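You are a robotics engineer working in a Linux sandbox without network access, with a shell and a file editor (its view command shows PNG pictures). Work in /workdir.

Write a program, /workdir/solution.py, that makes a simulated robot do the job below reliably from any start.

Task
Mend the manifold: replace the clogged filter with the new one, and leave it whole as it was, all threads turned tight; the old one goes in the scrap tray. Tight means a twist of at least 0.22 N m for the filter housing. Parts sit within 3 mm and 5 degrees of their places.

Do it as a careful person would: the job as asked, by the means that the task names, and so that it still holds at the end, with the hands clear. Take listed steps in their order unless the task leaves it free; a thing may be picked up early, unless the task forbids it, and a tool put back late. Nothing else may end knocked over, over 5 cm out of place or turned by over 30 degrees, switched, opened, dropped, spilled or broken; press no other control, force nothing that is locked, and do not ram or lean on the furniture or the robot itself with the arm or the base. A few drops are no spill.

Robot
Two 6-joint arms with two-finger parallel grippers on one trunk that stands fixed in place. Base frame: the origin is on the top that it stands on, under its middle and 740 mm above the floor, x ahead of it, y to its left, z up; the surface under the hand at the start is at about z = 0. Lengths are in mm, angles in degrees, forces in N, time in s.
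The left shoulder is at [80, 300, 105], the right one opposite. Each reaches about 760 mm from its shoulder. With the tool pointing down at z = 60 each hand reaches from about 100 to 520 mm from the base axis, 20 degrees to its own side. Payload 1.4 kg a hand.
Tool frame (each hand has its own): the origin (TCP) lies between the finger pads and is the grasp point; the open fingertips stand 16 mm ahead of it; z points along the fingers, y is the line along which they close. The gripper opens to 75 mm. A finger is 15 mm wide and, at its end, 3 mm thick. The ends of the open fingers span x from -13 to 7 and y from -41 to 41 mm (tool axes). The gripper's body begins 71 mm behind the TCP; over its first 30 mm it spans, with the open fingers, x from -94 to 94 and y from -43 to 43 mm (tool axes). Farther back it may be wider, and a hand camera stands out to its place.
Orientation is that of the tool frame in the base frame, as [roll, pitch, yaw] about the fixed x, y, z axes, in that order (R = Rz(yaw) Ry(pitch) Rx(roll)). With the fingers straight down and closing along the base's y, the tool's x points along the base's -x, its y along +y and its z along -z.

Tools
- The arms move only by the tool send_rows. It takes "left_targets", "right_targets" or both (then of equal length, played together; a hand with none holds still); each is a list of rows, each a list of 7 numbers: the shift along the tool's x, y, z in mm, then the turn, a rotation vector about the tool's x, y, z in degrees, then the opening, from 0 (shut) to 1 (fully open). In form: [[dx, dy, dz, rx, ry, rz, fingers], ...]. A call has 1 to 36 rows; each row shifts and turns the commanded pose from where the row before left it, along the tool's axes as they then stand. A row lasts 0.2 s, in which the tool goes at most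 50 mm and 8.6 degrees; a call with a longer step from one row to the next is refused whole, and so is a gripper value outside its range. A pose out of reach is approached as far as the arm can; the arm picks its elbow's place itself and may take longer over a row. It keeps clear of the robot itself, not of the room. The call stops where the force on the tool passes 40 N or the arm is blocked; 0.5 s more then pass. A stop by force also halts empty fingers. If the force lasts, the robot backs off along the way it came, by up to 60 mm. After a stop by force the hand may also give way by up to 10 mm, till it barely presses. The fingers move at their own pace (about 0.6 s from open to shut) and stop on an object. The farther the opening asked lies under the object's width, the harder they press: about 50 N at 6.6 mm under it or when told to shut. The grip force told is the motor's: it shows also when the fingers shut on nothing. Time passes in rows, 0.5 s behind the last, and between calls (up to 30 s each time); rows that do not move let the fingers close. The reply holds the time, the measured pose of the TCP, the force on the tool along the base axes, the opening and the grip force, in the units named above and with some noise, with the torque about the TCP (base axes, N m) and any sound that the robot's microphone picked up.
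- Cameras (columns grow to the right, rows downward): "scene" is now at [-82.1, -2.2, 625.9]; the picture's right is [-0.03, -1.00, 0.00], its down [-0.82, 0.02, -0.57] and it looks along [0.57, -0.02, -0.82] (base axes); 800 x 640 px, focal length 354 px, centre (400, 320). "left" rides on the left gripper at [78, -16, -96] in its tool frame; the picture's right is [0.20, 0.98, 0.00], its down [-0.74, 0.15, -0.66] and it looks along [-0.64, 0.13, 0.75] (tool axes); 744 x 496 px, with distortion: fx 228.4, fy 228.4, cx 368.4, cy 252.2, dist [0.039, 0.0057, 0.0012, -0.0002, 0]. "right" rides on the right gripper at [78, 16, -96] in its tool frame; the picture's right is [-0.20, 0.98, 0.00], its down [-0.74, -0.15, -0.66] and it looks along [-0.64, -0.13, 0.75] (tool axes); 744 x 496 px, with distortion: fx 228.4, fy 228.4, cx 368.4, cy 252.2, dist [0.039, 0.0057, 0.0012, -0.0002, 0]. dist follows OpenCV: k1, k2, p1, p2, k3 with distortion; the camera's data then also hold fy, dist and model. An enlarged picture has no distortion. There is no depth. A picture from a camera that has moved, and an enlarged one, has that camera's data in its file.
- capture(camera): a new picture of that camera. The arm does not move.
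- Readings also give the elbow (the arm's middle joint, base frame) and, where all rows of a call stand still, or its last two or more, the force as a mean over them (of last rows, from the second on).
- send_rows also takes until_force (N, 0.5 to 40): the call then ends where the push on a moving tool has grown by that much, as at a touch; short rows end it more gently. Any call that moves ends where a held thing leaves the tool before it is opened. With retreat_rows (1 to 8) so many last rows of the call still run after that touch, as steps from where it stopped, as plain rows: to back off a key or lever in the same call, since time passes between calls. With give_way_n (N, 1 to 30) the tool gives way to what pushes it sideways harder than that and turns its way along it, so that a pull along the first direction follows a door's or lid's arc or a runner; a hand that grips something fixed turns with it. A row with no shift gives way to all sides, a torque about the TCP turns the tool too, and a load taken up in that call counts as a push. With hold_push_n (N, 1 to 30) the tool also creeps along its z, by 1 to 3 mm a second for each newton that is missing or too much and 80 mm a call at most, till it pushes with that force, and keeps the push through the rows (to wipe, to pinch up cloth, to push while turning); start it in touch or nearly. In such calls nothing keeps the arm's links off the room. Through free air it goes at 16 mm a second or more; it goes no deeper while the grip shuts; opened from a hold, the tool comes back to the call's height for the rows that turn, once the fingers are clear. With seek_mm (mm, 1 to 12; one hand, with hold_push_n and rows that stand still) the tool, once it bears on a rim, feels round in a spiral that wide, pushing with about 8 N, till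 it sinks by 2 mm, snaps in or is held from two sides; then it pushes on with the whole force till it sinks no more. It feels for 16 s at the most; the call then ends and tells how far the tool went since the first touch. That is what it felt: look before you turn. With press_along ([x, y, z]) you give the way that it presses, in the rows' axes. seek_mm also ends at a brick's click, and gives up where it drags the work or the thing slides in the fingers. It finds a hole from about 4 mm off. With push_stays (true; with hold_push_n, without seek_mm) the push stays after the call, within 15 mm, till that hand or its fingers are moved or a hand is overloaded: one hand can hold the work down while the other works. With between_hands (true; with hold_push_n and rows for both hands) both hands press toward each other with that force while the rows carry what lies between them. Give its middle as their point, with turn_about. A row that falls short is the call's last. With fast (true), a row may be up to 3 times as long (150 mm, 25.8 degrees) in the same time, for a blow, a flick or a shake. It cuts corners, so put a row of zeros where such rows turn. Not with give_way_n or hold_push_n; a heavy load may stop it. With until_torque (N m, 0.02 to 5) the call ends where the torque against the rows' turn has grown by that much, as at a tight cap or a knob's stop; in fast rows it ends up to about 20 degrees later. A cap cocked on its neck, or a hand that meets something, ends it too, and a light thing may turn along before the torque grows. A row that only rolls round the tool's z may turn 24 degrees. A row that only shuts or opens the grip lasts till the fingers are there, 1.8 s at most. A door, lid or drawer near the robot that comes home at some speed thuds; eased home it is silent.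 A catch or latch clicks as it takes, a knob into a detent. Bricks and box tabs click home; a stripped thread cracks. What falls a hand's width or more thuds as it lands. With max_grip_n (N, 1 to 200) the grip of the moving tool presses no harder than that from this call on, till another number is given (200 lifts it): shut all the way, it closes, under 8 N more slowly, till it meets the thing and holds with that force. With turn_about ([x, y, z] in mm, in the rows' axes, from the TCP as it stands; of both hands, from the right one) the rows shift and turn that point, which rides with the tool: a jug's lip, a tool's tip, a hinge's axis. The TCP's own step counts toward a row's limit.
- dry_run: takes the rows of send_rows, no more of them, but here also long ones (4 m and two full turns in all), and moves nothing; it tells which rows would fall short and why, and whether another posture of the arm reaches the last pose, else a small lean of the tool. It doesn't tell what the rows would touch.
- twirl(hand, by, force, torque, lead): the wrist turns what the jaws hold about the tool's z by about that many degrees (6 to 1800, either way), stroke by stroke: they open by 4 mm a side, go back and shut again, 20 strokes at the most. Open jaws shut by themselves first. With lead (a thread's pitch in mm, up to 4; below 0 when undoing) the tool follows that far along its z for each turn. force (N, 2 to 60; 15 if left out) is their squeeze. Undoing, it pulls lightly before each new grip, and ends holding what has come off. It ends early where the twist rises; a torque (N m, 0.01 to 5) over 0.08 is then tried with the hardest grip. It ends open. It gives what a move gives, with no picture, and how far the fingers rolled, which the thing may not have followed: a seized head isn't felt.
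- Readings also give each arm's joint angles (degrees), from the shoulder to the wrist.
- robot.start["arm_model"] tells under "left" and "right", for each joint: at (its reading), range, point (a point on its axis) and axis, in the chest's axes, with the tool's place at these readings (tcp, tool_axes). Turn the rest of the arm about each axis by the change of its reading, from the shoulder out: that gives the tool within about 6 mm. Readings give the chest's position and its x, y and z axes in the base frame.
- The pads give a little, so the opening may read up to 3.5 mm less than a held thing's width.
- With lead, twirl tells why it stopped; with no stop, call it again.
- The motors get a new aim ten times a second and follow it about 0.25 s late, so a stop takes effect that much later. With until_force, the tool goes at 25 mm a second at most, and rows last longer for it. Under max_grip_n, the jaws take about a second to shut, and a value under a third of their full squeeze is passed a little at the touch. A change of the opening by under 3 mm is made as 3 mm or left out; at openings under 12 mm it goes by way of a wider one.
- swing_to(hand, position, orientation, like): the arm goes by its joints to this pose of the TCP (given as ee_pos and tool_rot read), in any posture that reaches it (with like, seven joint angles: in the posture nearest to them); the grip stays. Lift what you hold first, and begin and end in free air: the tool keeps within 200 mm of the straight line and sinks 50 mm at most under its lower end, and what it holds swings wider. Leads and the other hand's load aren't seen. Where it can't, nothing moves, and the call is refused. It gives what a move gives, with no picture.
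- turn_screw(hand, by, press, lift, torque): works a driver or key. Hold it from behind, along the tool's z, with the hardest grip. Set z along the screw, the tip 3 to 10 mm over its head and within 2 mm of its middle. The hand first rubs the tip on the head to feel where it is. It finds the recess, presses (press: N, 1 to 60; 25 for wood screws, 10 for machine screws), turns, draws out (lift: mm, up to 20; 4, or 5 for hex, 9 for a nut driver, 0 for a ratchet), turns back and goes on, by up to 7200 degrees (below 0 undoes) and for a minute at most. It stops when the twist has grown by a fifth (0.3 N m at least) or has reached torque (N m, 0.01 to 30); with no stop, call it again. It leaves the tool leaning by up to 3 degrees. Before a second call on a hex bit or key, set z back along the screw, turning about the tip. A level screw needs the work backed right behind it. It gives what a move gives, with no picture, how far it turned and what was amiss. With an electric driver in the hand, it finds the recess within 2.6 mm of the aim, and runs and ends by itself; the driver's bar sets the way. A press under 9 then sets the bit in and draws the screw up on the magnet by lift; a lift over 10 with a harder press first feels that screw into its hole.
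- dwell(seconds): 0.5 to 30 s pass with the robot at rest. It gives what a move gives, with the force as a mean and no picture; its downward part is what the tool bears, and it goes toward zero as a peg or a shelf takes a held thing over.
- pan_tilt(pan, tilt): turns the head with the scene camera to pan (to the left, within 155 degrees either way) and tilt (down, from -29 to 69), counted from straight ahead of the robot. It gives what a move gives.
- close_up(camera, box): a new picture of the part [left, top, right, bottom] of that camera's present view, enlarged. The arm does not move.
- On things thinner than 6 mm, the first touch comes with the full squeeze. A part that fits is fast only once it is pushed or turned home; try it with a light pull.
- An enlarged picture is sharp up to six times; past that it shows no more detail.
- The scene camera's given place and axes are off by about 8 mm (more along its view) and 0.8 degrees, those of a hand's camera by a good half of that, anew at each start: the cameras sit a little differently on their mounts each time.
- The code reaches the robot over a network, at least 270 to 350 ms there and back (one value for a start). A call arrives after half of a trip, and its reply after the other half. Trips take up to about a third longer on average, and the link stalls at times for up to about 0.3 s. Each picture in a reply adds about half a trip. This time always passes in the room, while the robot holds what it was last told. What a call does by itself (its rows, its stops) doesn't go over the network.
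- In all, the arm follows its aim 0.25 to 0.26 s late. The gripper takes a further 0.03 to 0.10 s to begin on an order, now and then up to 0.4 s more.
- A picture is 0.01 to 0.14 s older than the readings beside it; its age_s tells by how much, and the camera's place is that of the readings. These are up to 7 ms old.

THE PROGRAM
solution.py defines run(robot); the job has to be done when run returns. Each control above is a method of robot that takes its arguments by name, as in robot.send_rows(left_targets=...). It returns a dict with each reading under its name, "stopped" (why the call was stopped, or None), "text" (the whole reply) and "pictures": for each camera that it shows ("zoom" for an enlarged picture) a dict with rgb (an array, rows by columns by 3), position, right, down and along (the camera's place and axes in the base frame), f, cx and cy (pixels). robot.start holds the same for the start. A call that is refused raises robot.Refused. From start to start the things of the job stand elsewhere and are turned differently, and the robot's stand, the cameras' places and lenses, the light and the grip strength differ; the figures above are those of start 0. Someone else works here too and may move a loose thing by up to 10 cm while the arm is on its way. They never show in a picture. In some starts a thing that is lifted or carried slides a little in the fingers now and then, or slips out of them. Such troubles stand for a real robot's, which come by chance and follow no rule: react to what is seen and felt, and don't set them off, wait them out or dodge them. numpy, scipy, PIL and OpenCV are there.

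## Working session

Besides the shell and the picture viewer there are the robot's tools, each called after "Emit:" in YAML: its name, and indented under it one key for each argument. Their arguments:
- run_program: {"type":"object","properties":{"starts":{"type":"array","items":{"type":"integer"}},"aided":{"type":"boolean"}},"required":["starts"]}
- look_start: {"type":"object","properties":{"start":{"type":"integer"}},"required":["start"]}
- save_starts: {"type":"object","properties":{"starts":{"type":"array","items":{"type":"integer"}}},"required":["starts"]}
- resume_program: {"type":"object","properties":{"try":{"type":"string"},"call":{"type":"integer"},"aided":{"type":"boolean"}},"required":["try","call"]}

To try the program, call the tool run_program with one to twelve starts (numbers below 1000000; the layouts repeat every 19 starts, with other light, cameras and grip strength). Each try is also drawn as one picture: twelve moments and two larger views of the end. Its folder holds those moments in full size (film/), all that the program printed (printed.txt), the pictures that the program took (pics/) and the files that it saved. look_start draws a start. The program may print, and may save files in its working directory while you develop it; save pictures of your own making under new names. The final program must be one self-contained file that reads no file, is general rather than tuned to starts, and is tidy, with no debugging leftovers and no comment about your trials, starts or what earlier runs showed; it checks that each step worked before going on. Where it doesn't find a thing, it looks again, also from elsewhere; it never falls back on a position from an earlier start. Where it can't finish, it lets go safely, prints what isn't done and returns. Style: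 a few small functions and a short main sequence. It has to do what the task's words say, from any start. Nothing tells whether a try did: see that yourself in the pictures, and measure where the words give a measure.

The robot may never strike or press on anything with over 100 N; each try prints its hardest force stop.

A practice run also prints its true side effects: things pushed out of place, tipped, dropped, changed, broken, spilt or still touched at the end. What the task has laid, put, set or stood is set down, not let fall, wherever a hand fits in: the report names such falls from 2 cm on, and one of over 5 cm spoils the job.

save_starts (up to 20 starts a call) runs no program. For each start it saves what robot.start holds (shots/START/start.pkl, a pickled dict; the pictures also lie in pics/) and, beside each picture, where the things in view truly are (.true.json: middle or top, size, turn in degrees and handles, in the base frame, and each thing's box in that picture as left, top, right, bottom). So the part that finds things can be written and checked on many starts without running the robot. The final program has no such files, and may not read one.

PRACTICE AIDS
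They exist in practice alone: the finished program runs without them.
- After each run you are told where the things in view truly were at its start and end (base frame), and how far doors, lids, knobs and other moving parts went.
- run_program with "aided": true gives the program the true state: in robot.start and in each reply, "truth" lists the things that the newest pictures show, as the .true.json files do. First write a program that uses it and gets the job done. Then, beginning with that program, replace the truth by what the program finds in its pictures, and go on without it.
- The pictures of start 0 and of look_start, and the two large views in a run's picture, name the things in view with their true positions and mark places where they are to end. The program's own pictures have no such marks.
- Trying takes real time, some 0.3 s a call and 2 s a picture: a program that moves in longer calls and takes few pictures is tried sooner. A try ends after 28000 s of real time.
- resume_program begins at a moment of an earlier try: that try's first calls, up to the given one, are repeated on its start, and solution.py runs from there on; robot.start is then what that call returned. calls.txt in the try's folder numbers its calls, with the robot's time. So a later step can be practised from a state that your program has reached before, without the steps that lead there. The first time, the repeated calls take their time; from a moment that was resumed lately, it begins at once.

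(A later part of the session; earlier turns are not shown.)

```bash
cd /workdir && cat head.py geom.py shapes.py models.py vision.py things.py
```

```text
"""Changes the manifold's filter: housing off, stopper and old filter out, new filter and stopper in, housing on."""
from contextlib import suppress
from operator import itemgetter

import cv2
import numpy as np
from scipy.ndimage import distance_transform_edt, maximum_filter
from scipy.optimize import least_squares
from scipy.spatial import ConvexHull
from scipy.spatial.transform import Rotation

# ---------------------------------------------------------------- poses (4 x 4, mm and degrees)

UP = np.array([0., 0., 1.])


def pose(at=(0, 0, 0), turn=(0, 0, 0)):
    T = np.eye(4)
    T[:3, :3], T[:3, 3] = Rotation.from_rotvec(np.array(turn, float), degrees=True).as_matrix(), at
    return T


def attitude(azimuth, lean):
    """The turn that leans z toward azimuth."""
    return pose(turn=azimuth * UP) @ pose(turn=(0, lean, 0))


def apply(T, points):
    return np.asarray(points, float) @ T[:3, :3].T + T[:3, 3]


def rotvec(T):
    return Rotation.from_matrix(T[:3, :3]).as_rotvec(degrees=True)


def nudged(T, shift=(0, 0, 0), turn=(0, 0, 0), about=None):
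    """T turned about a point (its own origin by default) and shifted, along the base axes."""
    about = T[:3, 3] if about is None else about
    return pose(about + shift, turn) @ pose(-about) @ T


def swing(a, b):
    """The shortest turn that takes the unit vector a to b."""
    axis = np.cross(a, b)
    return axis * np.degrees(np.arctan2(norm(axis), a @ b)) / max(norm(axis), 1e-9)


def heading(v):
    return np.degrees(np.arctan2(v[1], v[0]))


inv, norm, first = np.linalg.inv, np.linalg.norm, itemgetter(0)


def camera_pose(picture):
    T = pose(picture["position"])
    T[:3, :3] = Rotation.from_matrix(np.transpose([picture[key] for key in ("right", "down", "along")])).as_matrix()
    return T


def squared(grip):
    """A round part's pose in the tool's frame, spun about its axis so that its y is nearest the tool's."""
    return grip @ pose(turn=(heading(grip[1, :3]) - 90) * UP)

# ---------------------------------------------------------------- shapes
# A model is a list of convex solids (points, tint). The tint weighs red, green and blue so that the solid
# stands out from its surroundings; METAL takes any edge, and None marks a solid that only hides others.

BLUE, YELLOW, RED, ORANGE, OLIVE = (-1, 0, 1), (1, 0, -1), (1, -1, 0), (.2, .8, -1), (-.25, 1.25, -1)
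DARK, METAL = (-.4, -.4, -.4), (0, 0, 0)


def turned(tint, *profile):
    """A solid of revolution about z through the given (radius, height) pairs."""
    a = np.linspace(0, 2 * np.pi, 36, endpoint=False)
    return np.concatenate([np.c_[r * np.cos(a), r * np.sin(a), 0 * a + z] for r, z in profile]), tint


def rim(radius, height, tint=METAL):
    return turned(tint, (radius, height), (radius, height + 0.1))


def boxed(tint, *levels):
    """A solid through rectangles (x from, x to, y from, y to, height)."""
    return np.array([(x, y, z) for x0, x1, y0, y1, z in levels for x in (x0, x1) for y in (y0, y1)], float), tint


def placed(model, T):
    return [(apply(T, points), tint) for points, tint in model]


def cover(model):
    return [(points, None) for points, _ in model]


def corners(model):
    return np.concatenate([points for points, _ in model])


def middle(model):
    points = corners([solid for solid in model if solid[1] is not None])
    return (points.min(0) + points.max(0)) / 2


def faces(points):
    """The planes that bound a solid: outward normals and offsets."""
    planes = ConvexHull(points).equations
    return planes[:, :3], planes[:, 3]


def walls(model):
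    return [faces(points) for points, _ in model]


def clearance(points, solids):
    """About how near points come to solids that are given by their walls; below 0 inside."""
    return min([np.inf] + [(points @ normals.T + offsets).max(-1).min() for normals, offsets in solids])


def fingers(width):
    """The two fingertips, and the rest of the fingers as covers, in the tool's frame."""
    return [solid for y, k in ((-width / 2, -1), (width / 2, 1)) for solid in (
        boxed(DARK, (-7, 4, y, y + 2.9 * k, 16), (-24.5, 4.3, y, y + 6.3 * k, -4)),
        boxed(None, (-25, 5, y - 0.5 * k, y + 7 * k, -2), (-25, 20, y, y + 30 * k, -60)))]


BRASS, BOLT = [turned(YELLOW, (9.5, 45), (9.5, 53.4)), turned(YELLOW, (6.2, 53.4), (6.2, 69.1))], [turned(YELLOW, (4.4, 12), (4.4, 17))]
BODY = [boxed(BLUE, (-79.8, 79.8, -59.3, 59.3, 1), (-79.8, 79.8, -59.3, 59.3, 11.7)),
        boxed(METAL, (-44.5, 44.5, -30.8, 30.8, 11.7), (-44.5, 44.5, -30.8, 30.8, 50.2)),
        *(solid for k in (-90, 90) for solid in placed(BRASS, pose((0, 0, 31), (0, k, 0)))),
        *(solid for x in (-62.6, 62.6) for y in (-42.4, 42.4) for solid in placed(BOLT, pose((x, y, 0))))]
POST = [turned(METAL, (18.7, 50.5), (18.7, 65.5)), turned(METAL, (8.6, 65.5), (8.6, 112), (3.9, 121))]
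SHELL = [turned(DARK, (24.8, 0), (24.8, 15), (23.4, 18)), turned(DARK, (23.4, 15), (23.4, 60)),
         turned(DARK, (23.4, 58), (24.8, 60), (24.8, 98.6), (22.1, 104))]
PLUG = [turned(ORANGE, (7.2, 0), (9, 3), (9, 9)), turned(ORANGE, (13.3, 9), (13.3, 20.4), (12.8, 21)),
        rim(7.2, 0), rim(13.2, 9), rim(13, 20.9)]
BASIN = [boxed(RED, *((-x, x, -y, y, z) for x, y in ((75, 50), (72, 57), (65, 60)) for z in (1, 30)))]
# ---------------------------------------------------------------- seeing

SURE, GOOD, CELL = 0.45, 0.6, 4.
TABLE = np.moveaxis(np.mgrid[20:540:CELL, -500:500:CELL, 0:1][..., 0], 0, -1)


class View:
    """A picture with its camera, which may be moved from its given place."""

    def __init__(self, picture, moved=np.eye(4)):
        self.rgb = picture["rgb"].astype(np.float32)
        self.eye = apply(moved, picture["position"])
        self.axes = np.array([picture["right"], picture["down"], picture["along"]]) @ moved[:3, :3].T
        self.f, self.centre = picture["f"], np.array([picture["cx"], picture["cy"]]) - 0.5
        self.bulge = picture.get("dist", (0, 0))[:2]
        self.size = np.array(self.rgb.shape[1::-1])
        self.smooth = {}

    def stretch(self, xy):
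        r2 = np.minimum((xy ** 2).sum(-1, keepdims=True), 5)
        return 1 + self.bulge[0] * r2 + self.bulge[1] * r2 ** 2

    def depth(self, point):
        return max((point - self.eye) @ self.axes[2], 50)

    def project(self, points):
        d = (points - self.eye) @ self.axes.T
        xy = d[..., :2] / np.maximum(d[..., 2:], 5)
        return self.centre + self.f * xy * self.stretch(xy)

    def ray(self, uv):
        """The step along the sight line of a pixel that leads 1 mm deeper."""
        xy = flat = (uv - self.centre) / self.f
        for _ in range(6):
            xy = flat / self.stretch(xy)
        return np.append(xy, 1) @ self.axes

    def box(self, points, margin):
        """The part of the picture, at least a sixth as wide, that holds points with a margin (mm) around them."""
        uv = self.project(points).clip(0, self.size)
        span = np.ptp(uv, axis=0) + 2 * margin * self.f / self.depth(points.mean(0))
        size = self.size * np.clip((span / self.size).max(), 1 / 6, 1)
        corner = ((uv.min(0) + uv.max(0) - size) / 2).clip(0, self.size - size)
        return [int(c) for c in (*corner, *(corner + size))]

    def hues(self, height=0.):
        """The table seen from above, at a height: red and blue against green, and brightness, less the bare table's."""
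        uv = self.project(TABLE + height * UP).astype(np.float32)
        red, green, blue = np.moveaxis(np.log(10 + cv2.remap(self.rgb, uv, None, cv2.INTER_LINEAR)), -1, 0)
        hues = np.stack([red - green, blue - green, green], -1)
        shown = ((uv > 1) & (uv < self.size - 2)).all(-1)
        return np.where(shown[..., None], hues - np.median(hues[shown | ~shown.any()], 0), 5)

    def contrast(self, uv, normals, tints, blur):
        """By how much the inner side of an outline at uv has more of its tint than the outer side."""
        if blur not in self.smooth:
            self.smooth[blur] = cv2.GaussianBlur(self.rgb, (0, 0), 0.7 * blur)
        inner, outer = (cv2.remap(self.smooth[blur], (uv + s * blur * normals).astype(np.float32), None,
                                  cv2.INTER_LINEAR, borderMode=cv2.BORDER_REPLICATE) for s in (-1, 1))
        hue = (np.log((inner + 10) / (outer + 10)) * tints).sum(-1)
        return 160 * norm(inner - outer, axis=-1) / ((inner + outer).mean(-1) + 40) * np.where(tints.any(-1), np.tanh(hue / 0.15), 0.5)


def crossed(eye, spots, points):
    """Where the sight lines to spots enter a solid, as a share of the way there (infinite if they miss it)."""
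    normals, offsets = faces(points)
    rate = (spots - eye) @ normals.T + 1e-9
    crossing = -(normals @ eye + offsets + 0.3) / rate
    entry = np.where(rate < 0, crossing, 0).max(1)
    return np.where(entry < np.where(rate > 0, crossing, np.inf).min(1), entry, np.inf)


def outline(view, solids, spacing):
    """Points, outward normals in the picture and tints along the visible outlines of solids."""
    found, owners = [], []
    for i, (points, tint) in enumerate(solids):
        if tint is not None:
            uv = view.project(points)
            ring = cv2.convexHull(uv.astype(np.float32), returnPoints=False)[:, 0]
            ring = np.append(ring, ring[0])
            sides = np.diff(uv[ring], axis=0)
            lengths = norm(sides, axis=1) + 1e-9
            run = np.append(0, np.cumsum(lengths))
            at = np.arange(spacing / 2, min(run[-1], 6000), spacing)
            normals = (sides[:, ::-1] * [1, -1] / lengths[:, None])[np.searchsorted(run, at) - 1]
            spots = np.stack([np.interp(at, run, c) for c in points[ring].T], 1)
            found.append(np.c_[spots, normals, np.tile(tint, (len(at), 1))])
            owners += [i] * len(at)
    spots, normals, tints = np.split(np.concatenate(found), [3, 5], axis=1)
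    pixels = view.project(spots)
    seen = ((pixels > 4) & (pixels < view.size - 5)).all(1)
    for i, (points, tint) in enumerate(solids):
        rest = seen & (np.array(owners) != i)
        blends = (tints[rest] == tint).all(1) & (tint != METAL)
        seen[rest] = crossed(view.eye, spots[rest], points) >= np.where(blends, np.inf, 1)
    return spots[seen], normals[seen], tints[seen]


def edges(view, spots, normals, tints, reach):
    """For each outline point, the nearest clear edge along its normal: pixel, offset and weight."""
    offsets, uv = np.linspace(-reach, reach, 25), view.project(spots)
    strength = view.contrast(uv[:, None] + offsets[:, None] * normals[:, None], normals[:, None], tints[:, None],
                             max(1, round(reach / 6)))
    before, peak, after = strength[:, :-2], strength[:, 1:-1], strength[:, 2:]
    weight = np.tanh(peak / 15) * (peak > np.maximum(before, after).clip(0))
    offset = offsets[1:-1] + (after - before) / np.maximum(2 * peak - before - after, 1e-3) * reach / 24
    best = np.arange(len(uv)), (weight * np.abs(peak) ** 0.3 * np.exp(-2 * (offsets[1:-1] / reach) ** 2)).argmax(1)
    offset = offset[best].clip(-reach, reach)
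    return uv + offset[:, None] * normals, offset, weight[best]


def slide(view, model, T, doubt, covers, bands):
    """How well a model's outline can lie on edges when it is shifted across the view by up to doubt, and that pose.

    The strip along the outline is split into bands; with many, only sharp edges count, and a shadow's do not.
    """
    about = apply(T, middle(model))
    depth, uv = view.depth(about), view.project(about)
    scale = view.f / depth
    spots, normals, tints = outline(view, placed(model, T) + covers, max(2, 3.5 * scale))
    line, blur = np.linspace(-doubt, doubt, 31) * scale, doubt * scale / 15 / bands
    shifts = np.stack(np.meshgrid(line, line), -1).reshape(-1, 2)
    if len(spots) < 6:
        return 0, T
    pixels = view.project(spots) + shifts[:, None]
    strength = np.max([view.contrast(pixels + 1.5 * (k - bands // 2) * blur * normals, normals, tints, max(1, round(blur)))
                       for k in range(bands)], 0)
    scores = np.tanh(strength / (27 - 2 * bands)).sum(1) / (len(spots) + 5) * (1 - 0.15 * (norm(shifts, axis=1) / line[-1]) ** 2)
    return scores.max(), nudged(T, depth * (view.ray(uv + shifts[scores.argmax()]) - view.ray(uv)))


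def refine(view, model, guess, doubt, lean, covers):
    """The share of a model's outline that lies on edges once it is drawn onto them, and that pose."""
    T, centre = guess, middle(model)
    scale = view.f / view.depth(apply(T, centre))
    spacing = np.clip(1.5 * scale, 2, 6)
    fewest = norm(np.ptp(corners(model), axis=0)) * scale / spacing
    for reach in np.maximum(doubt * np.array([1, .7, .4, .25, .12, 0, 0]) * scale, 2.5):
        spots, normals, tints = outline(view, placed(model, T) + covers, spacing)
        if len(spots) < 12:
            return 0, guess
        about = apply(T, centre)
        targets, offset, weight = edges(view, spots, normals, tints, reach)

        def misfit(x):
            move = nudged(np.eye(4), x[:3], x[3:], about)
            gap = ((view.project(apply(move, spots)) - targets) * normals).sum(1) / (0.25 * reach)
            return np.r_[weight * gap / np.sqrt(1 + np.abs(gap)) / (1 + gap ** 2) ** 0.2,
                         (apply(move, about) - apply(guess, centre)) / 8, 2 * rotvec(move @ T @ inv(guess)) / lean]

        x = least_squares(misfit, np.zeros(6), max_nfev=12, ftol=1e-3).x
        T = nudged(T, x[:3], x[3:], about)
    return weight @ np.exp(-(offset / max(1.8, 0.45 * scale)) ** 4) / max(len(spots), fewest), T


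def fit(view, model, guesses, doubt, lean=5., covers=()):
    """How well a model shows in a picture (0 to 1) and its pose there.

    doubt (mm) and lean (degrees) tell how far off the guesses may be; covers are solids that may hide it.
    """
    covers, centre, starts, best = list(covers), middle(model), [], (0, guesses[0])
    for T in guesses:
        sight = apply(T, centre) - view.eye
        depths = (0,) if doubt < 0.07 * norm(sight) else (0, -0.5 * doubt, 0.5 * doubt)
        starts += [nudged(T, deeper * sight / norm(sight)) for deeper in depths]
    for bands, reach in ((1, 8), (5, 4)):
        if best[0] < GOOD:
            tries = sorted((slide(view, model, T, doubt, covers, bands) for T in starts), key=first, reverse=True)
            tries = [refine(view, model, T, min(doubt, reach), lean, covers) for _, T in tries[:3 + len(guesses) // 6]]
            best = max(best, *tries, key=first)
    if doubt < 20:
        return best
    guesses = [best[1]] + [nudged(T, apply(best[1] - T, centre)) for T in guesses]
    return max(best, fit(view, model, guesses, doubt / 3, lean, covers), key=first)

# ---------------------------------------------------------------- the things

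PITCH, THREAD = 1.5, 6.


class Mishap(Exception):
    """A step did not go as meant; it may be tried again after a new look."""


class Stuck(Exception):
    """The job cannot be finished."""


class Thing:
    """Something on the table: its model, its hue (as in View.hues), the size of that colour, and its last seen pose."""

    def __init__(self, name, model, hue, size):
        self.name, self.model, self.hue, self.size, self.pose = name, model, np.array(hue), size, None

    def rests(self):
        return [attitude(azimuth, 0) for azimuth in range(0, 180, 15)]

    def foot(self, T):
        """With the thing at T, the point under its middle and as low as its lowest."""
        return np.array([*apply(T, middle(self.model))[:2], corners(placed(self.model, T))[:, 2].min()])

    def rest_at(self, spot, T):
        return nudged(T, spot - self.foot(T))

    def settle(self, T, eye):
        """Takes the pose T, as seen from eye; what is nearly flat on the table is taken to be so."""
        axis, centre = T[:3, 2], apply(T, middle(self.model))
        level = UP * np.sign(axis[2]) if abs(axis[2]) > 0.7 else axis * (1, 1, 0) / norm(axis[:2])
        if axis @ level > 0.98:
            T = nudged(T, turn=swing(axis, level), about=centre)
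        foot = self.foot(T)[2]
        self.pose = nudged(T, (centre - eye) / (eye - centre)[2] * (foot - np.clip(foot, 0, 8))) if foot < 25 else T


class Part(Thing):
    """A round part, its foot at its origin, that belongs on the manifold.

    seat: the height of its foot there; stops: heights at which it is lined up on its way down;
    hold, bite: the height on its axis that is gripped, and how far ahead of the TCP; squeeze: the grip in N;
    leans: the angles from upright at which it may be let go on the table, the best first.
    """
    leans = 0, 90

    def __init__(self, name, model, hue, size, seat, stops, hold, bite, squeeze):
        super().__init__(name, model, hue, size)
        self.seat, self.stops, self.hold, self.bite, self.squeeze = seat, stops, hold, bite, squeeze
        self.width, self.length = np.ptp(corners(model), axis=0)[1:]
        self.askew = False

    def rests(self):
        return [pose()] + [attitude(azimuth, 90) for azimuth in range(0, 360, 12)]

    def upright(self):
        return self.pose[2, 2] > 0.9


class Stopper(Part):
    leans = 0, 15, 56, 90, 105

    def __init__(self):
        super().__init__("stopper", PLUG, (0.75, -0.65, -0.3), 26, seat=127, stops=(150, 142), hold=22, bite=9, squeeze=20)

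    def rests(self):
        return [pose(), attitude(0, 180)] + [attitude(azimuth, lean) for lean in (56, 90) for azimuth in range(0, 360, 24)]


class Filter(Part):
    """A filter looks alike from both ends: the upper or the far end counts as its top at first, and stays so."""

    def __init__(self, name, ends, mesh, hue, size):
        model = [turned(ends, (13.5, 0), (13.5, 9)), turned(mesh, (13, 9), (13, 61)), turned(ends, (13.5, 61), (13.5, 70)),
                 rim(9.4, 0, DARK), rim(9.4, 69.9, DARK)]
        super().__init__(name, model, hue, size, seat=66, stops=(130,), hold=56, bite=5, squeeze=20)

    def settle(self, T, eye):
        top = UP if abs(T[2, 2]) > 0.7 else (1, 0, 0) if self.pose is None else self.pose[:3, 2] - (0.1, 0, 0)
        super().settle(T if T[:3, 2] @ top > 0 else T @ pose(self.length * UP, (0, 180, 0)), eye)


class Housing(Part):
    """The housing; slack is how far it is screwed out (mm), as counted from the strokes."""

    def __init__(self):
        super().__init__("housing", SHELL, (-0.03, 0.07, -1.1), 55, seat=52, stops=(160, 76), hold=72, bite=0, squeeze=200)
        self.slack, self.tight = 0., True

    def screw(self, slack, tight=False):
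        self.seat += np.clip(slack, 0, THREAD) - np.clip(self.slack, 0, THREAD)
        self.slack, self.tight = slack, tight


class Manifold(Thing):
    """The manifold with the parts that sit on it."""

    def __init__(self, *stack):
        super().__init__("manifold", None, (-0.24, 0.13, -0.6), 110)
        self.carry(stack)

    def seat(self, part):
        return self.pose @ pose(part.seat * UP)

    def carry(self, stack):
        self.stack = list(stack)
        self.model = BODY + POST + [solid for part in self.stack for solid in placed(part.model, pose(part.seat * UP))]

    def lose(self, part):
        self.carry([other for other in self.stack if other is not part])
```

```bash
cd /workdir && cat arm.py hand.py bench.py
```

```text
# ---------------------------------------------------------------- arms and hands

POLE = (-10, 0, 0), (-30, 0, 400)


def tool(azimuth, tilt):
    """The tool pointing down, its fingertips swung out toward azimuth by tilt; the camera is on the other side."""
    return attitude(azimuth, 180 - tilt)


def hull(width):
    """Points in the tool's frame that have to stay clear: the four fingertip corners at an opening of width,
    the rest of the gripper, and the camera's line of sight."""
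    y = width / 2
    jaws = ((-7, 4), y + 3, 16), ((-28, -10, 8), y + 7, -8), ((-52, -20, 15), y + 12, -31)
    body = ((-94, -60, -20, 20, 60, 94), 40, -75), ((-45, 0, 45, 94), 35, -112), ((-45, 45), 45, -160), ((-45, 45), 45, -210)
    return [(x, k * side, z) for rows, ks in ((jaws, (-1, 1)), (body, (-1, 0, 1))) for xs, side, z in rows
            for x in xs for k in ks] + [(26, 0, -28), (48, 0, -56)]


def distance(points, a, b):
    """How near points come to the line from a to b."""
    along = np.subtract(b, a)
    shares = np.clip((points - a) @ along / (along @ along), 0, 1)
    return norm(points - a - np.outer(shares, along), axis=1).min()


def rows_between(A, B, pace):
    """The rows that it takes from A to B, at pace mm and at 7.5 degrees a row."""
    return max(norm(B[:3, 3] - A[:3, 3]) / pace, norm(rotvec(inv(A) @ B)) / 7.5)


class Arm:
    """The joints of one arm; their turns count from the angles at the start.

    home: the pose in which it waits, out of the head's view; other_arm: the other one's upper arm while that waits.
    """

    def __init__(self, start, side):
        model, moving = start["arm_model"][side], [0, 1, 3, 4, 5, 6]
        zero, limits, self.axes, points = (np.array(model[key], float)[moving] for key in ("at", "range", "axis", "point"))
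        limits[2] = 20, 142  # the elbow is neither stretched out nor folded onto the upper arm
        self.limits, self.points = limits.T - zero, points + start["chest position"]
        self.tool = pose(np.add(model["tcp"], start["chest position"]))
        self.tool[:3, :3] = np.transpose(model["tool_axes"])
        self.base = self.points[0] * [1, 1, 0]
        self.outward = np.sign(self.base[1])
        self.home = self.post(35 * self.outward, 245, 220)
        self.other_arm = self.forward(self.joints(self.home))[2][1:3] * [1, -1, 1]

    def forward(self, turns):
        """The tool's pose, the joints' axes and their places."""
        T, lines = np.eye(4), []
        for axis, point, turn in zip(self.axes, self.points, turns):
            lines.append((T[:3, :3] @ axis, apply(T, point)))
            T = T @ nudged(np.eye(4), turn=turn * axis, about=point)
        return T @ self.tool, *np.swapaxes(lines, 0, 1)

    def joints(self, T):
        """The turns that bring the tool nearest to T."""
        turns = np.array([heading(T[:3, 3] - self.base), 0, 0, 0, 0, 0])
        for _ in range(20):
            now, axes, points = self.forward(turns)
            gap = np.r_[T[:3, 3] - now[:3, 3], 3 * rotvec(T @ inv(now))]
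            if norm(gap) < 1:
                break
            rates = np.c_[np.radians(np.cross(axes, now[:3, 3] - points)), 3 * axes]
            step = np.linalg.solve(rates @ rates.T + 0.05 * np.eye(6), rates @ gap)
            turns = (turns + step * min(1, 35 / np.abs(step).max())).clip(*self.limits)
        return turns

    def margin(self, T):
        """The room that the arm has with the tool at T: degrees to its limits, or like shares of the mm
        to the robot itself and to its full stretch."""
        turns, points = self.joints(T), apply(T, hull(75))
        now, _, (_, shoulder, elbow, wrist, *_) = self.forward(turns)
        links = ((self.base, shoulder, 60), (shoulder, elbow, 50), (*POLE, 55), (*self.other_arm, 90))
        body = min(distance(points, a, b) - thick for a, b, thick in links)
        stretch = norm(elbow - shoulder) + norm(wrist - elbow) - norm(wrist - shoulder)
        return min(np.abs(self.limits - turns).min(), body / 2, stretch / 3, 40 - 100 * rows_between(now, T, 10))

    def highest(self, T, rise):
        """T raised by rise, or by as much of it as the arm has room for."""
        least, done = min(5, self.margin(T) - 1), 0
        for step in rise / 2 ** np.arange(6):
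            if done < rise and self.margin(nudged(T, (done + step) * UP)) > least:
                done += step
        return nudged(T, done * UP)

    def post(self, azimuth, radius, height, tilt=30):
        """An easy pose: the tool is swung outward from the arm's base."""
        return pose(self.base + apply(pose(turn=azimuth * UP), (radius, 0, height))) @ tool(azimuth, tilt)

    def sweep(self, A, B):
        """Poses, about a row apart, through which the joints take the tool evenly from A to B."""
        ends = self.joints(A), self.joints(B)
        rough = [self.forward(turns)[0] for turns in np.linspace(*ends, 11)]
        count = 2 + int(11 * max(rows_between(*pair, 36) for pair in zip(rough, rough[1:])))
        return [self.forward(turns)[0] for turns in np.linspace(*ends, count)[1:-1]] + [B]

    def route(self, A, B, level):
        """The way from A to B: the direct sweep, or one by easy poses at a level if that is too low or too tight."""
        line = self.sweep(A, B)
        if all(T[2, 3] > level - 25 and self.margin(T) > 2 for T in line[:-1]):
            return line
        hubs = [self.highest(self.post(heading(away), np.clip(norm(away[:2]), 250, 480), 150), level - 150)
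                for away in (A[:3, 3] - self.base, B[:3, 3] - self.base)]
        return self.sweep(A, hubs[0]) + self.sweep(*hubs) + self.sweep(hubs[1], B)



class Hand(Arm):
    """An arm with its gripper and camera. Its poses are in the frame of its own readings.

    aim: the commanded pose; grip: the held part's pose in the tool's frame;
    offset: where it sees things, against where the head does; snags: poses that it failed to get to;
    overreached: how many rows fell short since the commanded pose was last known for sure.
    """

    def __init__(self, robot, side):
        super().__init__(robot.start, side)
        self.robot, self.side, self.opening, self.held, self.grip = robot, side, 1., None, None
        self.read(robot.start)
        self.aim, self.first_pose, self.camera = self.pose, self.pose, robot.start["pictures"][side]
        self.lens_shift, self.lens_quality, self.offset = np.zeros(3), 0, np.zeros(3)
        self.snags, self.overreached = [], 0

    def read(self, reply):
        at, angles, force, moment, self.width = (
            reply[f"{self.side}_{key}"] for key in ("ee_pos", "tool_rot", "force", "moment", "gripper_width"))
        self.pose = pose(at, Rotation.from_euler("xyz", angles, degrees=True).as_rotvec(degrees=True))
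        self.push, self.twist = force[2], moment[2]

    def follow(self, poses, **options):
        """Takes the commanded pose through poses, one a row; tells whether it got to the end."""
        rows, aim = [], self.aim
        for T in poses[:36]:
            step = inv(aim) @ T
            shift, turn = step[:3, 3].round(1), rotvec(step).round(2)
            rows.append([*shift.tolist(), *turn.tolist(), self.opening])
            aim = aim @ pose(shift, turn)
        reply, self.aim = self.robot.send_rows(**{f"{self.side}_targets": rows}, **options), aim
        return self.finish(reply) and (len(poses) <= 36 or self.follow(poses[36:], **options))

    def finish(self, reply):
        self.read(reply)
        self.overreached += "out of reach" in reply["text"]
        short = reply["stopped"] or "out of reach" in reply["text"]
        if short:
            self.aim = self.pose
        if self.held and self.width < self.held.width - 8:
            part, self.held = self.held, None
            raise Mishap(f"the {part.name} slipped out of the fingers")
        return not short

    def move(self, *poses, pace=20., **options):
        """Takes the commanded pose straight from one of poses to the next, by at most pace mm a row."""
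        return self.follow([nudged(A, share * (B - A)[:3, 3], share * rotvec(B @ inv(A)))
                            for A, B in zip((self.aim, *poses), poses)
                            for share in np.linspace(0, 1, 2 + int(rows_between(A, B, pace)))[1:]], **options)

    def held_up(self, T):
        self.snags.append(T)
        self.move(self.pose)
        raise Mishap(f"the {self.side} hand was held up")

    def travel(self, T, level):
        """Goes to T: up to a level, across, and down."""
        start, end = (self.highest(P, level - P[2, 3]) for P in (self.aim, T))
        if start[2, 3] > self.aim[2, 3] + 2:
            self.move(start, pace=25)
        if not self.move(*self.route(self.aim, end, level), pace=36) or end[2, 3] > T[2, 3] and not self.move(T, pace=25):
            self.held_up(T)

    def swing_home(self):
        angles = Rotation.from_matrix(self.home[:3, :3]).as_euler("xyz", degrees=True)
        reply = self.robot.swing_to(hand=self.side, position=self.home[:3, 3].tolist(), orientation=angles.tolist(),
                                    like=list(self.robot.start["arm_model"][self.side]["at"]))
        self.aim, self.overreached = self.home, 0
        self.finish(reply)

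    def rise(self, by):
        return self.move(nudged(self.aim, by * UP))

    def reach(self, T, within=1.2, pace=20.):
        """Brings the measured pose to T, making up for sag and friction."""
        for _ in range(6):
            shift, turn = T[:3, 3] - self.pose[:3, 3], rotvec(T @ inv(self.pose))
            if max(norm(shift), norm(turn)) < within:
                return
            went = self.move(nudged(self.aim, shift, turn), pace=pace)
            if norm(((self.aim if went else T) - self.pose)[:3, 3]) > (32 if went else 8):
                self.held_up(T)

    def lower(self, depth):
        """Goes down in steps, by depth at most; tells whether something bears the hand."""
        heights = [np.inf, self.pose[2, 3]]
        while heights[1] - heights[-1] < depth:
            stopped = not self.rise(-4)
            if stopped or heights[-2] - self.pose[2, 3] < 3 and self.push > 4:
                self.rise(0 if stopped else 5)
                return True
            heights.append(self.pose[2, 3])
        return False

    def open(self, width=75.):
        self.held, self.opening = None, min(width / 75, 1.)
        self.move(self.aim)

    def shut_on(self, part):
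        self.opening = 0.
        self.move(self.aim, max_grip_n=part.squeeze)
        if not -6 < self.width - part.width < 3:
            raise Mishap(f"the fingers missed the {part.name}")
        self.held = part

    def view(self, points, margin):
        """An enlarged picture of points from this hand's camera; the hand's pose is renewed with it."""
        now = self.pose @ pose(-self.lens_shift) @ inv(self.first_pose)
        box = View(self.camera, now).box(points, margin)
        picture = self.robot.close_up(camera=self.side, box=box)["pictures"]["zoom"]
        self.pose = camera_pose(picture) @ inv(camera_pose(self.camera)) @ self.first_pose
        return View(picture, pose(-self.pose[:3, :3] @ self.lens_shift))

    def calibrate(self):
        """Finds how far the camera sits off its given place, from where it sees the fingertips."""
        model = fingers(self.width)
        view = self.view(apply(self.pose, corners(model[::2])), 15)
        quality, T = fit(view, model, [self.pose], 18, lean=0.1)
        if quality > self.lens_quality:
            self.lens_quality, self.lens_shift = quality, self.lens_shift + (inv(self.pose) @ T)[:3, 3]

    def see(self, thing, guesses, doubt, view=None, covers=()):
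        """The pose of a thing that is expected within doubt of one of guesses, or failing that a little farther off."""
        view = view or self.view(np.concatenate([apply(T, corners(thing.model)) for T in guesses]), doubt + 15)
        covers = [*covers, *placed(cover(fingers(self.width + 2 * bool(self.held))), self.pose)]
        if self.held not in (None, thing):
            covers += placed(cover(self.held.model), self.pose @ self.grip)
        best = 0, None
        for wider in (0, 10, 20) if doubt < 20 else (0, 10):
            if best[0] < GOOD:
                best = max(best, fit(view, thing.model, guesses, doubt + wider, 5 + wider / 2, covers), key=first)
        if best[0] < SURE:
            raise Mishap(f"the {thing.name} is not where it was")
        return best[1]

    def see_held(self, view=None, covers=()):
        """Renews the pose of the held part in the fingers, where it may have slid down."""
        T = self.see(self.held, [nudged(self.pose @ self.grip, -slid * UP) for slid in range(0, 45, 11)], 5, view, covers)
        self.grip = squared(inv(self.pose) @ T)

# ---------------------------------------------------------------- the bench: finding things and making room


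def blobs(view, thing):
    """Places on the table that have a thing's colour and size, the likeliest first."""
    height = min(thing.size / 2, 12)
    spread = max(0.45 * norm(thing.hue[:2]), 0.08)
    like = np.exp(-(((view.hues(height) - thing.hue) / (spread, spread, 0.7)) ** 2).sum(-1))
    near, around = (cv2.GaussianBlur(like, (0, 0), k * thing.size / CELL) for k in (0.3, 0.9))
    score = near - around
    peaks = (score == maximum_filter(score, int(1.5 * max(thing.size, 30) / CELL))) & (score > 0.03)
    return TABLE[peaks][np.argsort(-score[peaks])[:6]]


class Bench:
    """The robot and the things of the job; unsure is a part that may or may not be on the manifold."""

    def __init__(self, robot):
        self.robot, self.hands = robot, [Hand(robot, "left"), Hand(robot, "right")]
        self.housing, self.stopper = Housing(), Stopper()
        self.old = Filter("old filter", OLIVE, OLIVE, (0.09, -0.24, -0.25), 34)
        self.new = Filter("new filter", BLUE, None, (-0.22, 0.42, -0.1), 20)
        self.manifold = Manifold(self.old, self.stopper, self.housing)
        self.tray = Thing("scrap tray", BASIN, (0.94, -0.07, -0.6), 130)
        self.scene, self.unsure, self.scrapped = None, None, False

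    def loose(self):
        """The things that are neither on the manifold nor in a hand."""
        away = self.manifold.stack + [hand.held for hand in self.hands]
        return [thing for thing in (self.tray, self.old, self.new, self.stopper, self.housing) if thing not in away]

    def solids(self, *but):
        """All that is known to be on the table, but for some things."""
        things = [thing for thing in (self.manifold, *self.loose()) if thing not in but and thing.pose is not None]
        return [solid for thing in things for solid in placed(thing.model, thing.pose)]

    def in_tray(self, part):
        return (np.abs(apply(inv(self.tray.pose) @ part.pose, middle(part.model))) < (65, 50, 45)).all()

    def go_over(self, hand, T):
        """Takes a hand to T over all things; the other hand makes way first."""
        if rows_between(hand.aim, T, 7.5) < 0.2:
            return
        for other in self.hands:
            if other is not hand and T is not hand.home:
                self.go_over(other, other.home)
        hand.travel(T, self.safe_level(hand, T))

    def safe_level(self, hand, T):
        """The height at which a hand, with what it holds, passes over the things between it and T."""
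        lowest = apply(hand.grip, corners(hand.held.model)) if hand.held else 20 * UP
        below = max(np.max(-lowest @ P[2, :3]) for P in (hand.aim, T, hand.home))
        points = corners(self.solids() or BODY)
        bearings = [heading(P[:3, 3] - hand.base) for P in (hand.aim, T)]
        angles = heading((points - hand.base).T)
        near = (angles > min(bearings) - 25) & (angles < max(bearings) + 25)
        return points[near, 2].max(initial=30) + below + 35

    def get_ready(self):
        for hand in self.hands:
            hand.calibrate()
            self.go_over(hand, hand.home)
            hand.calibrate()

    def clear_hands(self):
        """Takes both hands out of the way; only a part that is off the manifold stays in the fingers."""
        for hand in self.hands:
            if hand.opening == 0 and hand.held in (None, *self.manifold.stack):
                hand.open(hand.width + 26)
        for hand in sorted(self.hands, key=lambda hand: abs(hand.pose[1, 3])):
            if hand.overreached < 4:
                self.go_over(hand, hand.home)
            if hand.overreached:
                hand.swing_home()

    def look(self, camera):
        return View(self.robot.capture(camera=camera)["pictures"][camera])

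    def views(self, thing):
        """Pictures of the table with their cameras' names: from the head, then from the hands, the nearer one first."""
        yield "scene", self.scene
        for hand in self.hands[::1 if thing.pose is not None and thing.pose[1, 3] > 0 else -1]:
            for azimuth in (-10, -50, 60):
                self.go_over(hand, hand.post(azimuth * hand.outward, 245, 205, tilt=20))
                for camera in ("scene", hand.side):
                    yield camera, self.look(camera)

    def candidates(self, thing):
        """Guesses at a thing's pose, each set with an enlarged picture of the place."""
        for camera, view in self.views(thing):
            last = [] if thing.pose is None else [[thing.pose]]
            for guesses in last + [[thing.rest_at(spot, rest) for rest in thing.rests()] for spot in blobs(view, thing)]:
                points = np.concatenate([apply(T, corners(thing.model)) for T in guesses])
                yield View(self.robot.close_up(camera=camera, box=view.box(points, 35))["pictures"]["zoom"]), guesses
            yield None, None

    def find(self, thing):
        """Looks for a thing where it last was, then all over the table. Gives the picture that shows it best."""
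        best, taken = (0, None, None), [] if thing is self.manifold else walls(placed(self.manifold.model, self.manifold.pose))
        for zoom, guesses in self.candidates(thing):
            if zoom:
                quality, T = fit(zoom, thing.model, guesses, 42, lean=10)
                best = max(best, (quality * (clearance(apply(T, middle(thing.model)), taken) > 4), T, zoom), key=first)
            if best[0] > (GOOD if zoom else SURE):
                thing.settle(best[1], best[2].eye)
                return best[2]
        raise Stuck(f"the {thing.name} is not to be seen")

    def survey(self):
        """Clears the hands and finds all things anew."""
        self.clear_hands()
        self.scene, manifold = self.look("scene"), self.manifold
        manifold.lose(self.unsure)
        zoom = self.find(manifold)
        if self.unsure:
            parts = manifold.stack + [self.unsure] * (self.unsure in self.loose())
            scores = [fit(zoom, part.model, [manifold.seat(part)], 12, 10)[0] for part in parts]
            manifold.carry(parts[:np.argmax([SURE, *scores])])
        self.unsure = None
        for thing in self.loose():
            if not (self.scrapped and thing is self.old):
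                self.find(thing)
        self.scrapped |= self.old in self.loose() and self.in_tray(self.old)

    def free_spot(self, part, hand):
        """A bare place on the table, easy to reach for a hand and clear of the other things."""
        hues = cv2.medianBlur(self.scene.hues().astype(np.float32), 5)
        bare = (norm(hues[..., :2], axis=-1) < 0.09) & (np.abs(hues[..., 2] + 0.25) < 0.75)
        for points, _ in self.solids(part):
            cells = (points[:, 1::-1] - TABLE[0, 0, 1::-1]) / CELL
            bare &= cv2.fillConvexPoly(np.ones(bare.shape, np.uint8), cv2.convexHull(cells.astype(np.int32)), 0) > 0
        score = np.minimum(CELL * distance_transform_edt(bare), 45 + part.width / 2)
        for measure, best, slack, weight in ((TABLE[..., 0], 255, 85, 1), (TABLE[..., 1], 0, 440, 0.3),
                                             (norm(TABLE - hand.base, axis=-1), 380, 50, 0.15),
                                             (norm(TABLE - hand.other_arm[0], axis=-1), 770, 500, 0.5),
                                             (norm(TABLE - self.manifold.pose[:3, 3], axis=-1), 0, 0, 0.01)):
            score -= weight * np.maximum(np.abs(measure - best) - slack, 0)
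        return TABLE.reshape(-1, 3)[score.argmax()]
```

```bash
cd /workdir && cat job.py main.py
```

```text
# ---------------------------------------------------------------- planning grips

STROKE = 90


def ease(hand, poses, width, solids):
    """Above 0 if the tool can take these poses, clear of the table and of solids; the larger the better."""
    points, T = np.concatenate([apply(T, hull(width)) for T in poses]), poses[0]
    room = min(30, 3 * points[4:, 2].min(), clearance(points, solids))
    margins = (hand.margin(nudged(P, hand.offset)) for P in poses)
    if room < 3 or points[:4, 2].min() < -5 or (joints := next(margins)) < 4:
        return 0
    joints, away = min(30, joints, *margins), T[:3, 3] - hand.base
    odd = 0.06 * norm(rotvec(T @ inv(tool(heading(away), 30)))) + 0.04 * max(norm(away[:2]) - 400, 0)
    odd += 0.1 * max(points[:, 0].max() - max(T[0, 3] + 60, 340), 0)
    snags = sum(norm((P - T)[:2, 3]) < 60 and norm(rotvec(P @ inv(T))) < 25 for P in hand.snags)
    return (joints > 4 and snags < 3) * max(min(room, 3 * joints) + 0.05 * (room + joints) - odd, 0.1) / 4 ** snags


def grips(bench, hand, part, above=0):
    """Tool poses that can take a part where it rests, or that are so far above these, each with its ease."""
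    mounted, axis = part in bench.manifold.stack, part.pose[:3, 2]
    ways = [(azimuth, 30) for azimuth in range(0, 360, 10)] if abs(axis[2]) > 0.7 else [
        (heading(axis) + end, tilt) for end in (0, 180) for tilt in (38, 30, 15, 0, -15, -30, -38)]
    at = apply(part.pose, (part.hold if part.upright() else min(part.hold, part.length - 6)) * UP)
    solids = walls(bench.solids(bench.manifold) + placed(BODY, bench.manifold.pose) if mounted else
                   bench.solids(part, bench.in_tray(part) and bench.tray))
    for way in ways:
        G = pose(at) @ tool(*way) @ pose((2, 0, -part.bite))
        G = nudged(G, (above + max(0, part.foot(part.pose)[2] + 3.5 - apply(G, hull(0))[:4, 2].min())) * UP)
        poses = [G, nudged(G, (part.stops[0] - part.seat + 15 if mounted else 60) * UP)]
        if mounted and part is bench.housing:
            poses += [nudged(G, 30 * UP, k * STROKE / 2 * UP) for k in (-1, 1)]
        yield ease(hand, poses, part.width + 26, solids), hand, G


def stances(hand, part, grip, spot, leans, rise, solids):
    """Poses at spot, leaning by one of leans, that a hand can give a part with this grip, each with its ease.

    For a part that lies on the table it counts most that its top points to the arm, so that it can be stood up.
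    """
    solids, inward = walls(solids), (hand.base - spot) / norm(hand.base - spot)
    for lean in leans:
        for azimuth in range(0, 360, 8):
            T = part.rest_at(spot, attitude(azimuth, lean))
            score = ease(hand, [T @ inv(grip), nudged(T @ inv(grip), rise * UP)], part.width + 16, solids)
            yield score + (score > 6 and abs(lean) == 90) * 80 * min(1 + T[:3, 2] @ inward, 1.2), T


def best_grip(bench, part, above=0):
    score, hand, G = max((way for hand in bench.hands for way in grips(bench, hand, part, above)), key=first)
    if not score:
        raise Stuck(f"the {part.name} is out of reach")
    return hand, G


def plan(bench, part, goal):
    """A hand, its pose on the part and the part's end pose, for a goal that gives each hand's stances; or None."""
    holding = [(1, hand, None) for hand in bench.hands if hand.held is part]
    if part in bench.manifold.stack:
        part.pose = bench.manifold.seat(part)
    ways = holding or sorted((way for hand in bench.hands for way in grips(bench, hand, part)), key=first, reverse=True)
    tried, plans = [], []
    for score, hand, G in ways:
        grip = hand.grip if G is None else squared(inv(G) @ part.pose)
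        if score > 0 and not any(hand is other and norm((grip - like)[:3, :3]) < 0.1 for other, like in tried):
            tried.append((hand, grip))
            plans += [(score * there, hand, G, T) for there, T in stances(hand, part, grip, *goal(hand)) if there > 0]
    return max(plans, key=first)[1:] if plans else None


# ---------------------------------------------------------------- taking and leaving parts


def check_rest(hand, part):
    """Looks from close by whether a loose part rests the way that the head saw it."""
    guess = nudged(part.pose, hand.offset)
    T = hand.see(part, [guess] + [part.rest_at(part.foot(guess), rest) for rest in part.rests()], 35)
    if T[:3, 2] @ guess[:3, 2] < 0.9:
        part.pose = part.rest_at(part.foot(part.pose), T)
        raise Mishap(f"the {part.name} rests otherwise than it seemed")


def close_in(bench, hand, part, G):
    """Brings the open fingers round a part by sight, to the pose G that was planned for it. Gives the pose reached."""
    mounted = part in bench.manifold.stack
    thing = bench.manifold if mounted else part
    relative, T = inv(thing.pose) @ G, nudged(thing.pose, hand.offset)
    over = max(corners(placed(part.model, part.pose))[:, 2].max() + 48 - G[2, 3], 26)
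    bench.go_over(hand, hand.highest(T @ relative, over))
    hand.open(part.width + 30)
    if thing is bench.stopper:
        check_rest(hand, part)
    for rise, doubt in ((over - 26, 35), (0, 12), (0, 6)):
        T = hand.see(thing, [T], doubt)
        hand.reach(nudged(T @ relative, rise * UP), within=1.2 + doubt // 10)
    if mounted:
        hand.offset = apply(T, 130 * UP) - apply(thing.pose, 130 * UP)
    hand.grip = squared(inv(hand.pose) @ T @ inv(thing.pose) @ part.pose)
    return T @ relative


def drag(bench, part):
    """Draws a part that no grip fits into the open, with the fingertips astride its top."""
    hand, G = best_grip(bench, part, above=part.width + 3)
    solids, centre = walls(bench.solids(part)), apply(part.pose, middle(part.model))
    shift = max((50 * attitude(azimuth, 90)[:3, 2] for azimuth in range(0, 360, 15)),
                key=lambda shift: clearance(centre + shift / 2, solids) + clearance(centre + shift, solids))
    close_in(bench, hand, part, G)
    hand.open(0.6 * part.width)
    if hand.lower(30):
        hand.move(nudged(hand.aim, -7 * UP), nudged(hand.aim, shift - 7 * UP), pace=4)
    hand.rise(50)


def filter_came_along(hand):
    """Whether the stem of the held stopper is still hidden."""
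    stem, head = placed(PLUG[:2], hand.pose @ hand.grip)
    return fit(hand.view(stem[0], 15), [stem], [np.eye(4)], 2, covers=cover([head]))[0] < SURE / 2


def take(bench, hand, part, G):
    """Grips a part and lifts it straight up, till it is clear of the manifold if it sat on it."""
    hand.snags.append(G)
    G, mounted = close_in(bench, hand, part, G), part in bench.manifold.stack
    height = part.stops[0] - part.seat if mounted else 35
    if mounted and part is bench.housing:
        unscrew(hand, part, G)
    else:
        hand.shut_on(part)
    hand.snags.pop()
    bench.manifold.lose(part)
    part.askew = False
    for share in (0.5, 1) if height > 40 else (1,):
        hand.reach(nudged(G, share * height * UP), within=5, pace=12)
    hand.see_held()
    if mounted and part is bench.stopper and filter_came_along(hand):
        hand.lower(2 * height)
        hand.open(part.width + 30)
        raise Mishap("the filter came up with the stopper")


def set_down(bench, hand, T, into=None):
    """Sets the held part down at the pose T, on the table by touch or into a thing by sight, and lets go."""
    part, seen = hand.held, pose(hand.offset)
    bench.go_over(hand, hand.highest(seen @ T @ inv(hand.grip), 80 if into else 50))
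    if into:
        seen = hand.see(into, [seen @ into.pose], 35) @ inv(into.pose)
    with suppress(Mishap):
        hand.see_held()
    hand.reach(nudged(seen @ T @ inv(hand.grip), (10 if into else 26) * UP), within=3)
    if not hand.lower(10 if into else 60) and not into:
        raise Mishap(f"nothing bore the {part.name} where it was to be set down")
    part.pose = inv(seen) @ hand.pose @ hand.grip
    hand.open(part.width + 24)
    hand.rise(45)


def sight(bench, hand, M, doubt):
    """The manifold's pose and the held part's pose on it, from one picture."""
    points = np.r_[apply(M, corners(POST + BODY[1:2])), apply(hand.pose @ hand.grip, corners(hand.held.model))]
    view = hand.view(points, doubt + 5)
    hand.see_held(view, placed(cover(bench.manifold.model), M) if doubt < 10 else ())
    M = hand.see(bench.manifold, [M], doubt, view)
    return M, inv(M) @ hand.pose @ hand.grip


def line_up(bench, hand, M, P):
    """Brings the held part by sight to the pose P on the manifold's axis. Gives the manifold's pose as seen."""
    for _ in range(5):
        hand.reach(M @ P @ inv(hand.grip), within=1)
        M, now = sight(bench, hand, M, 5)
        if norm(now[:2, 3]) < 1.2 and abs(now[2, 3] - P[2, 3]) < 3 and norm(now[:2, 2]) < 0.03:
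            break
    return M


def seated(part, P, slack=3.):
    """Whether the pose P on the manifold is within slack mm of a part's seat, for all that a picture can tell."""
    return norm(P[:2, 3]) < 7 and -6 < P[2, 3] - part.seat < slack and P[2, 2] > np.cos(np.radians(2 * slack))


def insert(bench, hand, M, spin):
    """Lowers the held part onto its seat. Gives the manifold's pose as seen."""
    part = hand.held
    for _ in range(4):
        for height, below in zip(part.stops, (*part.stops[1:], part.seat - 15)):
            M = line_up(bench, hand, M, pose(height * UP) @ spin)
            if hand.lower(height - below - 3):
                break
        M, now = sight(bench, hand, M, 5)
        if seated(part, now, 4):
            return M
        hand.rise(part.stops[0] - now[2, 3])
    raise Mishap(f"the {part.name} does not go onto its seat")


def check_seat(bench, hand, part, M):
    """Looks whether a part that was let go sits as it should, and counts it to the manifold."""
    manifold, P = bench.manifold, M @ pose(part.seat * UP)
    manifold.lose(part)
    part.askew = True
    view = hand.view(np.r_[apply(M, corners(BODY[1:2])), apply(P, corners(part.model))], 15)
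    P = hand.see(part, [P], 6, view, placed(cover(manifold.model), M))
    M = hand.see(manifold, [M], 6, view, placed(cover(part.model), P))
    if not seated(part, inv(M) @ P):
        raise Mishap(f"the {part.name} sits askew")
    part.askew = False
    manifold.carry(manifold.stack + [part])


# ---------------------------------------------------------------- the thread


def regrip(hand, housing, G, way):
    """Grips the housing for a stroke, to undo it (way 1) or do it up (-1). G is the grip, less the housing's height."""
    start = nudged(G, housing.seat * UP, -way * STROKE / 2 * UP)
    hand.open()
    hand.move(start)
    hand.reach(start, within=5)
    hand.shut_on(housing)
    if norm((hand.pose - start)[:2, 3]) > 8:
        raise Mishap("the manifold has shifted")
    housing.screw(housing.slack + way * PITCH * STROKE / 360)


def comes_free(hand):
    """Pulls lightly upward; goes back if the hand does not follow."""
    start = hand.pose
    for pull in (22, 32, 42):
        hand.move(nudged(start, pull * UP))
        risen = hand.pose[2, 3] - start[2, 3]
        if risen > 14 and hand.push > -15:
            return True
        if hand.push < (-10 if risen < 5 else -15):
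            break
    hand.move(start)
    return False


def unscrew(hand, housing, G):
    """Undoes the housing stroke by stroke, and tries to lift it once the thread should be nearly out."""
    G = nudged(G, -housing.seat * UP)
    while housing.slack < 2 * THREAD:
        limit = 0.3 if housing.slack > PITCH / 3 else 1.5
        regrip(hand, housing, G, 1)
        turned_freely = hand.move(nudged(hand.aim, turn=STROKE * UP), until_torque=limit)
        if (housing.slack > 0.9 * THREAD or not turned_freely) and comes_free(hand):
            return housing.screw(THREAD)
    raise Stuck("the housing does not come off")


def screw_on(hand, housing, G):
    """Does the housing up in whole strokes till it is snug, then in small steps till it is tight."""
    G, snug = nudged(G, -housing.seat * UP), False
    while housing.slack > -THREAD / 2:
        regrip(hand, housing, G, -1)
        end = nudged(hand.aim, turn=-STROKE * UP)
        if not snug and hand.move(end, until_torque=0.22) and hand.twist < 0.25:
            continue
        while rotvec(hand.aim @ inv(end))[2] > 2:
            hand.move(nudged(hand.aim, turn=-3 * UP))
            if hand.twist > 0.55:
                hand.move(nudged(hand.aim, turn=3 * UP))
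                return housing.screw(0, tight=True)
        snug = hand.twist > 0.2
    raise Stuck("the housing does not get tight")


# ---------------------------------------------------------------- the job


def fetch(bench, part, goal):
    """Takes a part so that it can go to a goal: gives the hand and the part's pose there, or None if no grip fits."""
    found = plan(bench, part, goal)
    if found:
        hand, G, T = found
        if not hand.held:
            take(bench, hand, part, G)
        return hand, T


def set_aside(bench, part):
    """Puts a part on a free place of the table, as nearly upright as a grip allows."""
    for lean in part.leans:
        found = fetch(bench, part, lambda hand: (bench.free_spot(part, hand), {lean, -lean}, 50, bench.solids(part)))
        if found:
            return set_down(bench, *found)
    if part not in bench.loose():
        raise Stuck(f"there is no way to set the {part.name} aside")
    drag(bench, part)


def scrap(bench, part):
    floor = bench.tray.pose[:3, 3] + 4 * UP
    for lean in (60, 45, 30):
        found = fetch(bench, part, lambda hand: (floor, (lean, -lean), 70, bench.solids(part, bench.tray)))
        if found:
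            return set_down(bench, *found, into=bench.tray)
    set_aside(bench, part)


def put_on(bench, part):
    manifold, rise = bench.manifold, part.stops[0] - part.seat
    solids = bench.solids(part, manifold) + placed(BODY, manifold.pose)
    found = part.upright() and fetch(bench, part, lambda hand: (manifold.seat(part)[:3, 3], (0,), rise + 15, solids))
    if not found:
        return set_aside(bench, part)
    hand, T = found
    bench.go_over(hand, hand.highest(nudged(T @ inv(hand.grip), hand.offset + rise * UP), 25))
    M, _ = sight(bench, hand, nudged(manifold.pose, hand.offset), 35)
    M = insert(bench, hand, M, pose(turn=rotvec(inv(manifold.pose) @ T)))
    hand.open(part.width + 30)
    check_seat(bench, hand, part, M)


def tighten(bench, housing):
    housing.pose = bench.manifold.seat(housing)
    hand, planned = best_grip(bench, housing)
    G = close_in(bench, hand, housing, planned)
    screw_on(hand, housing, G)
    hand.open()
    check_seat(bench, hand, housing, G @ inv(planned) @ bench.manifold.pose)


def next_step(bench):
    """What is to be done next and with which part, or None."""
    stack, whole = bench.manifold.stack, [bench.new, bench.stopper, bench.housing]
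    for hand in bench.hands:
        if hand.held:
            return scrap if hand.held is bench.old else set_aside, hand.held
    if stack and (bench.old in stack[:-1] or stack[-1].askew):
        return set_aside, stack[-1]
    if not bench.scrapped:
        return scrap, bench.old
    if stack != whole:
        return put_on, whole[len(stack)]
    return None if bench.housing.tight else (tighten, bench.housing)


def mend(bench):
    for _ in range(25):
        part = bench.unsure
        try:
            bench.survey()
            todo = next_step(bench)
            if not todo:
                return
            step, part = todo
            step(bench, part)
        except (Mishap, bench.robot.Refused) as why:
            print(f"Looking again: {why}.")
            bench.unsure = part
    raise Stuck("too much went wrong")


def give_up(bench, why):
    """Sets down what the hands hold, takes them away, and tells what is left to do."""
    trouble, stack = (Stuck, Mishap, bench.robot.Refused), bench.manifold.stack
    for hand in bench.hands:
        with suppress(*trouble):
            if hand.held and hand.held not in stack:
                set_aside(bench, hand.held)
        with suppress(*trouble):
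            if hand.held and hand.lower(300):
                hand.open()
    with suppress(*trouble):
        bench.clear_hands()
    left = ["scrapping the old filter"] * (not bench.scrapped)
    left += [f"putting on the {part.name}" for part in (bench.new, bench.stopper, bench.housing)
             if part not in stack or bench.old in stack]
    print(f"Stopped, as {why}. Not done: {', '.join(left + ['tightening the housing'])}.")


def run(robot):
    bench = Bench(robot)
    try:
        bench.get_ready()
        mend(bench)
        print("The manifold is mended.")
    except (Stuck, Mishap, robot.Refused) as why:
        give_up(bench, why)
```

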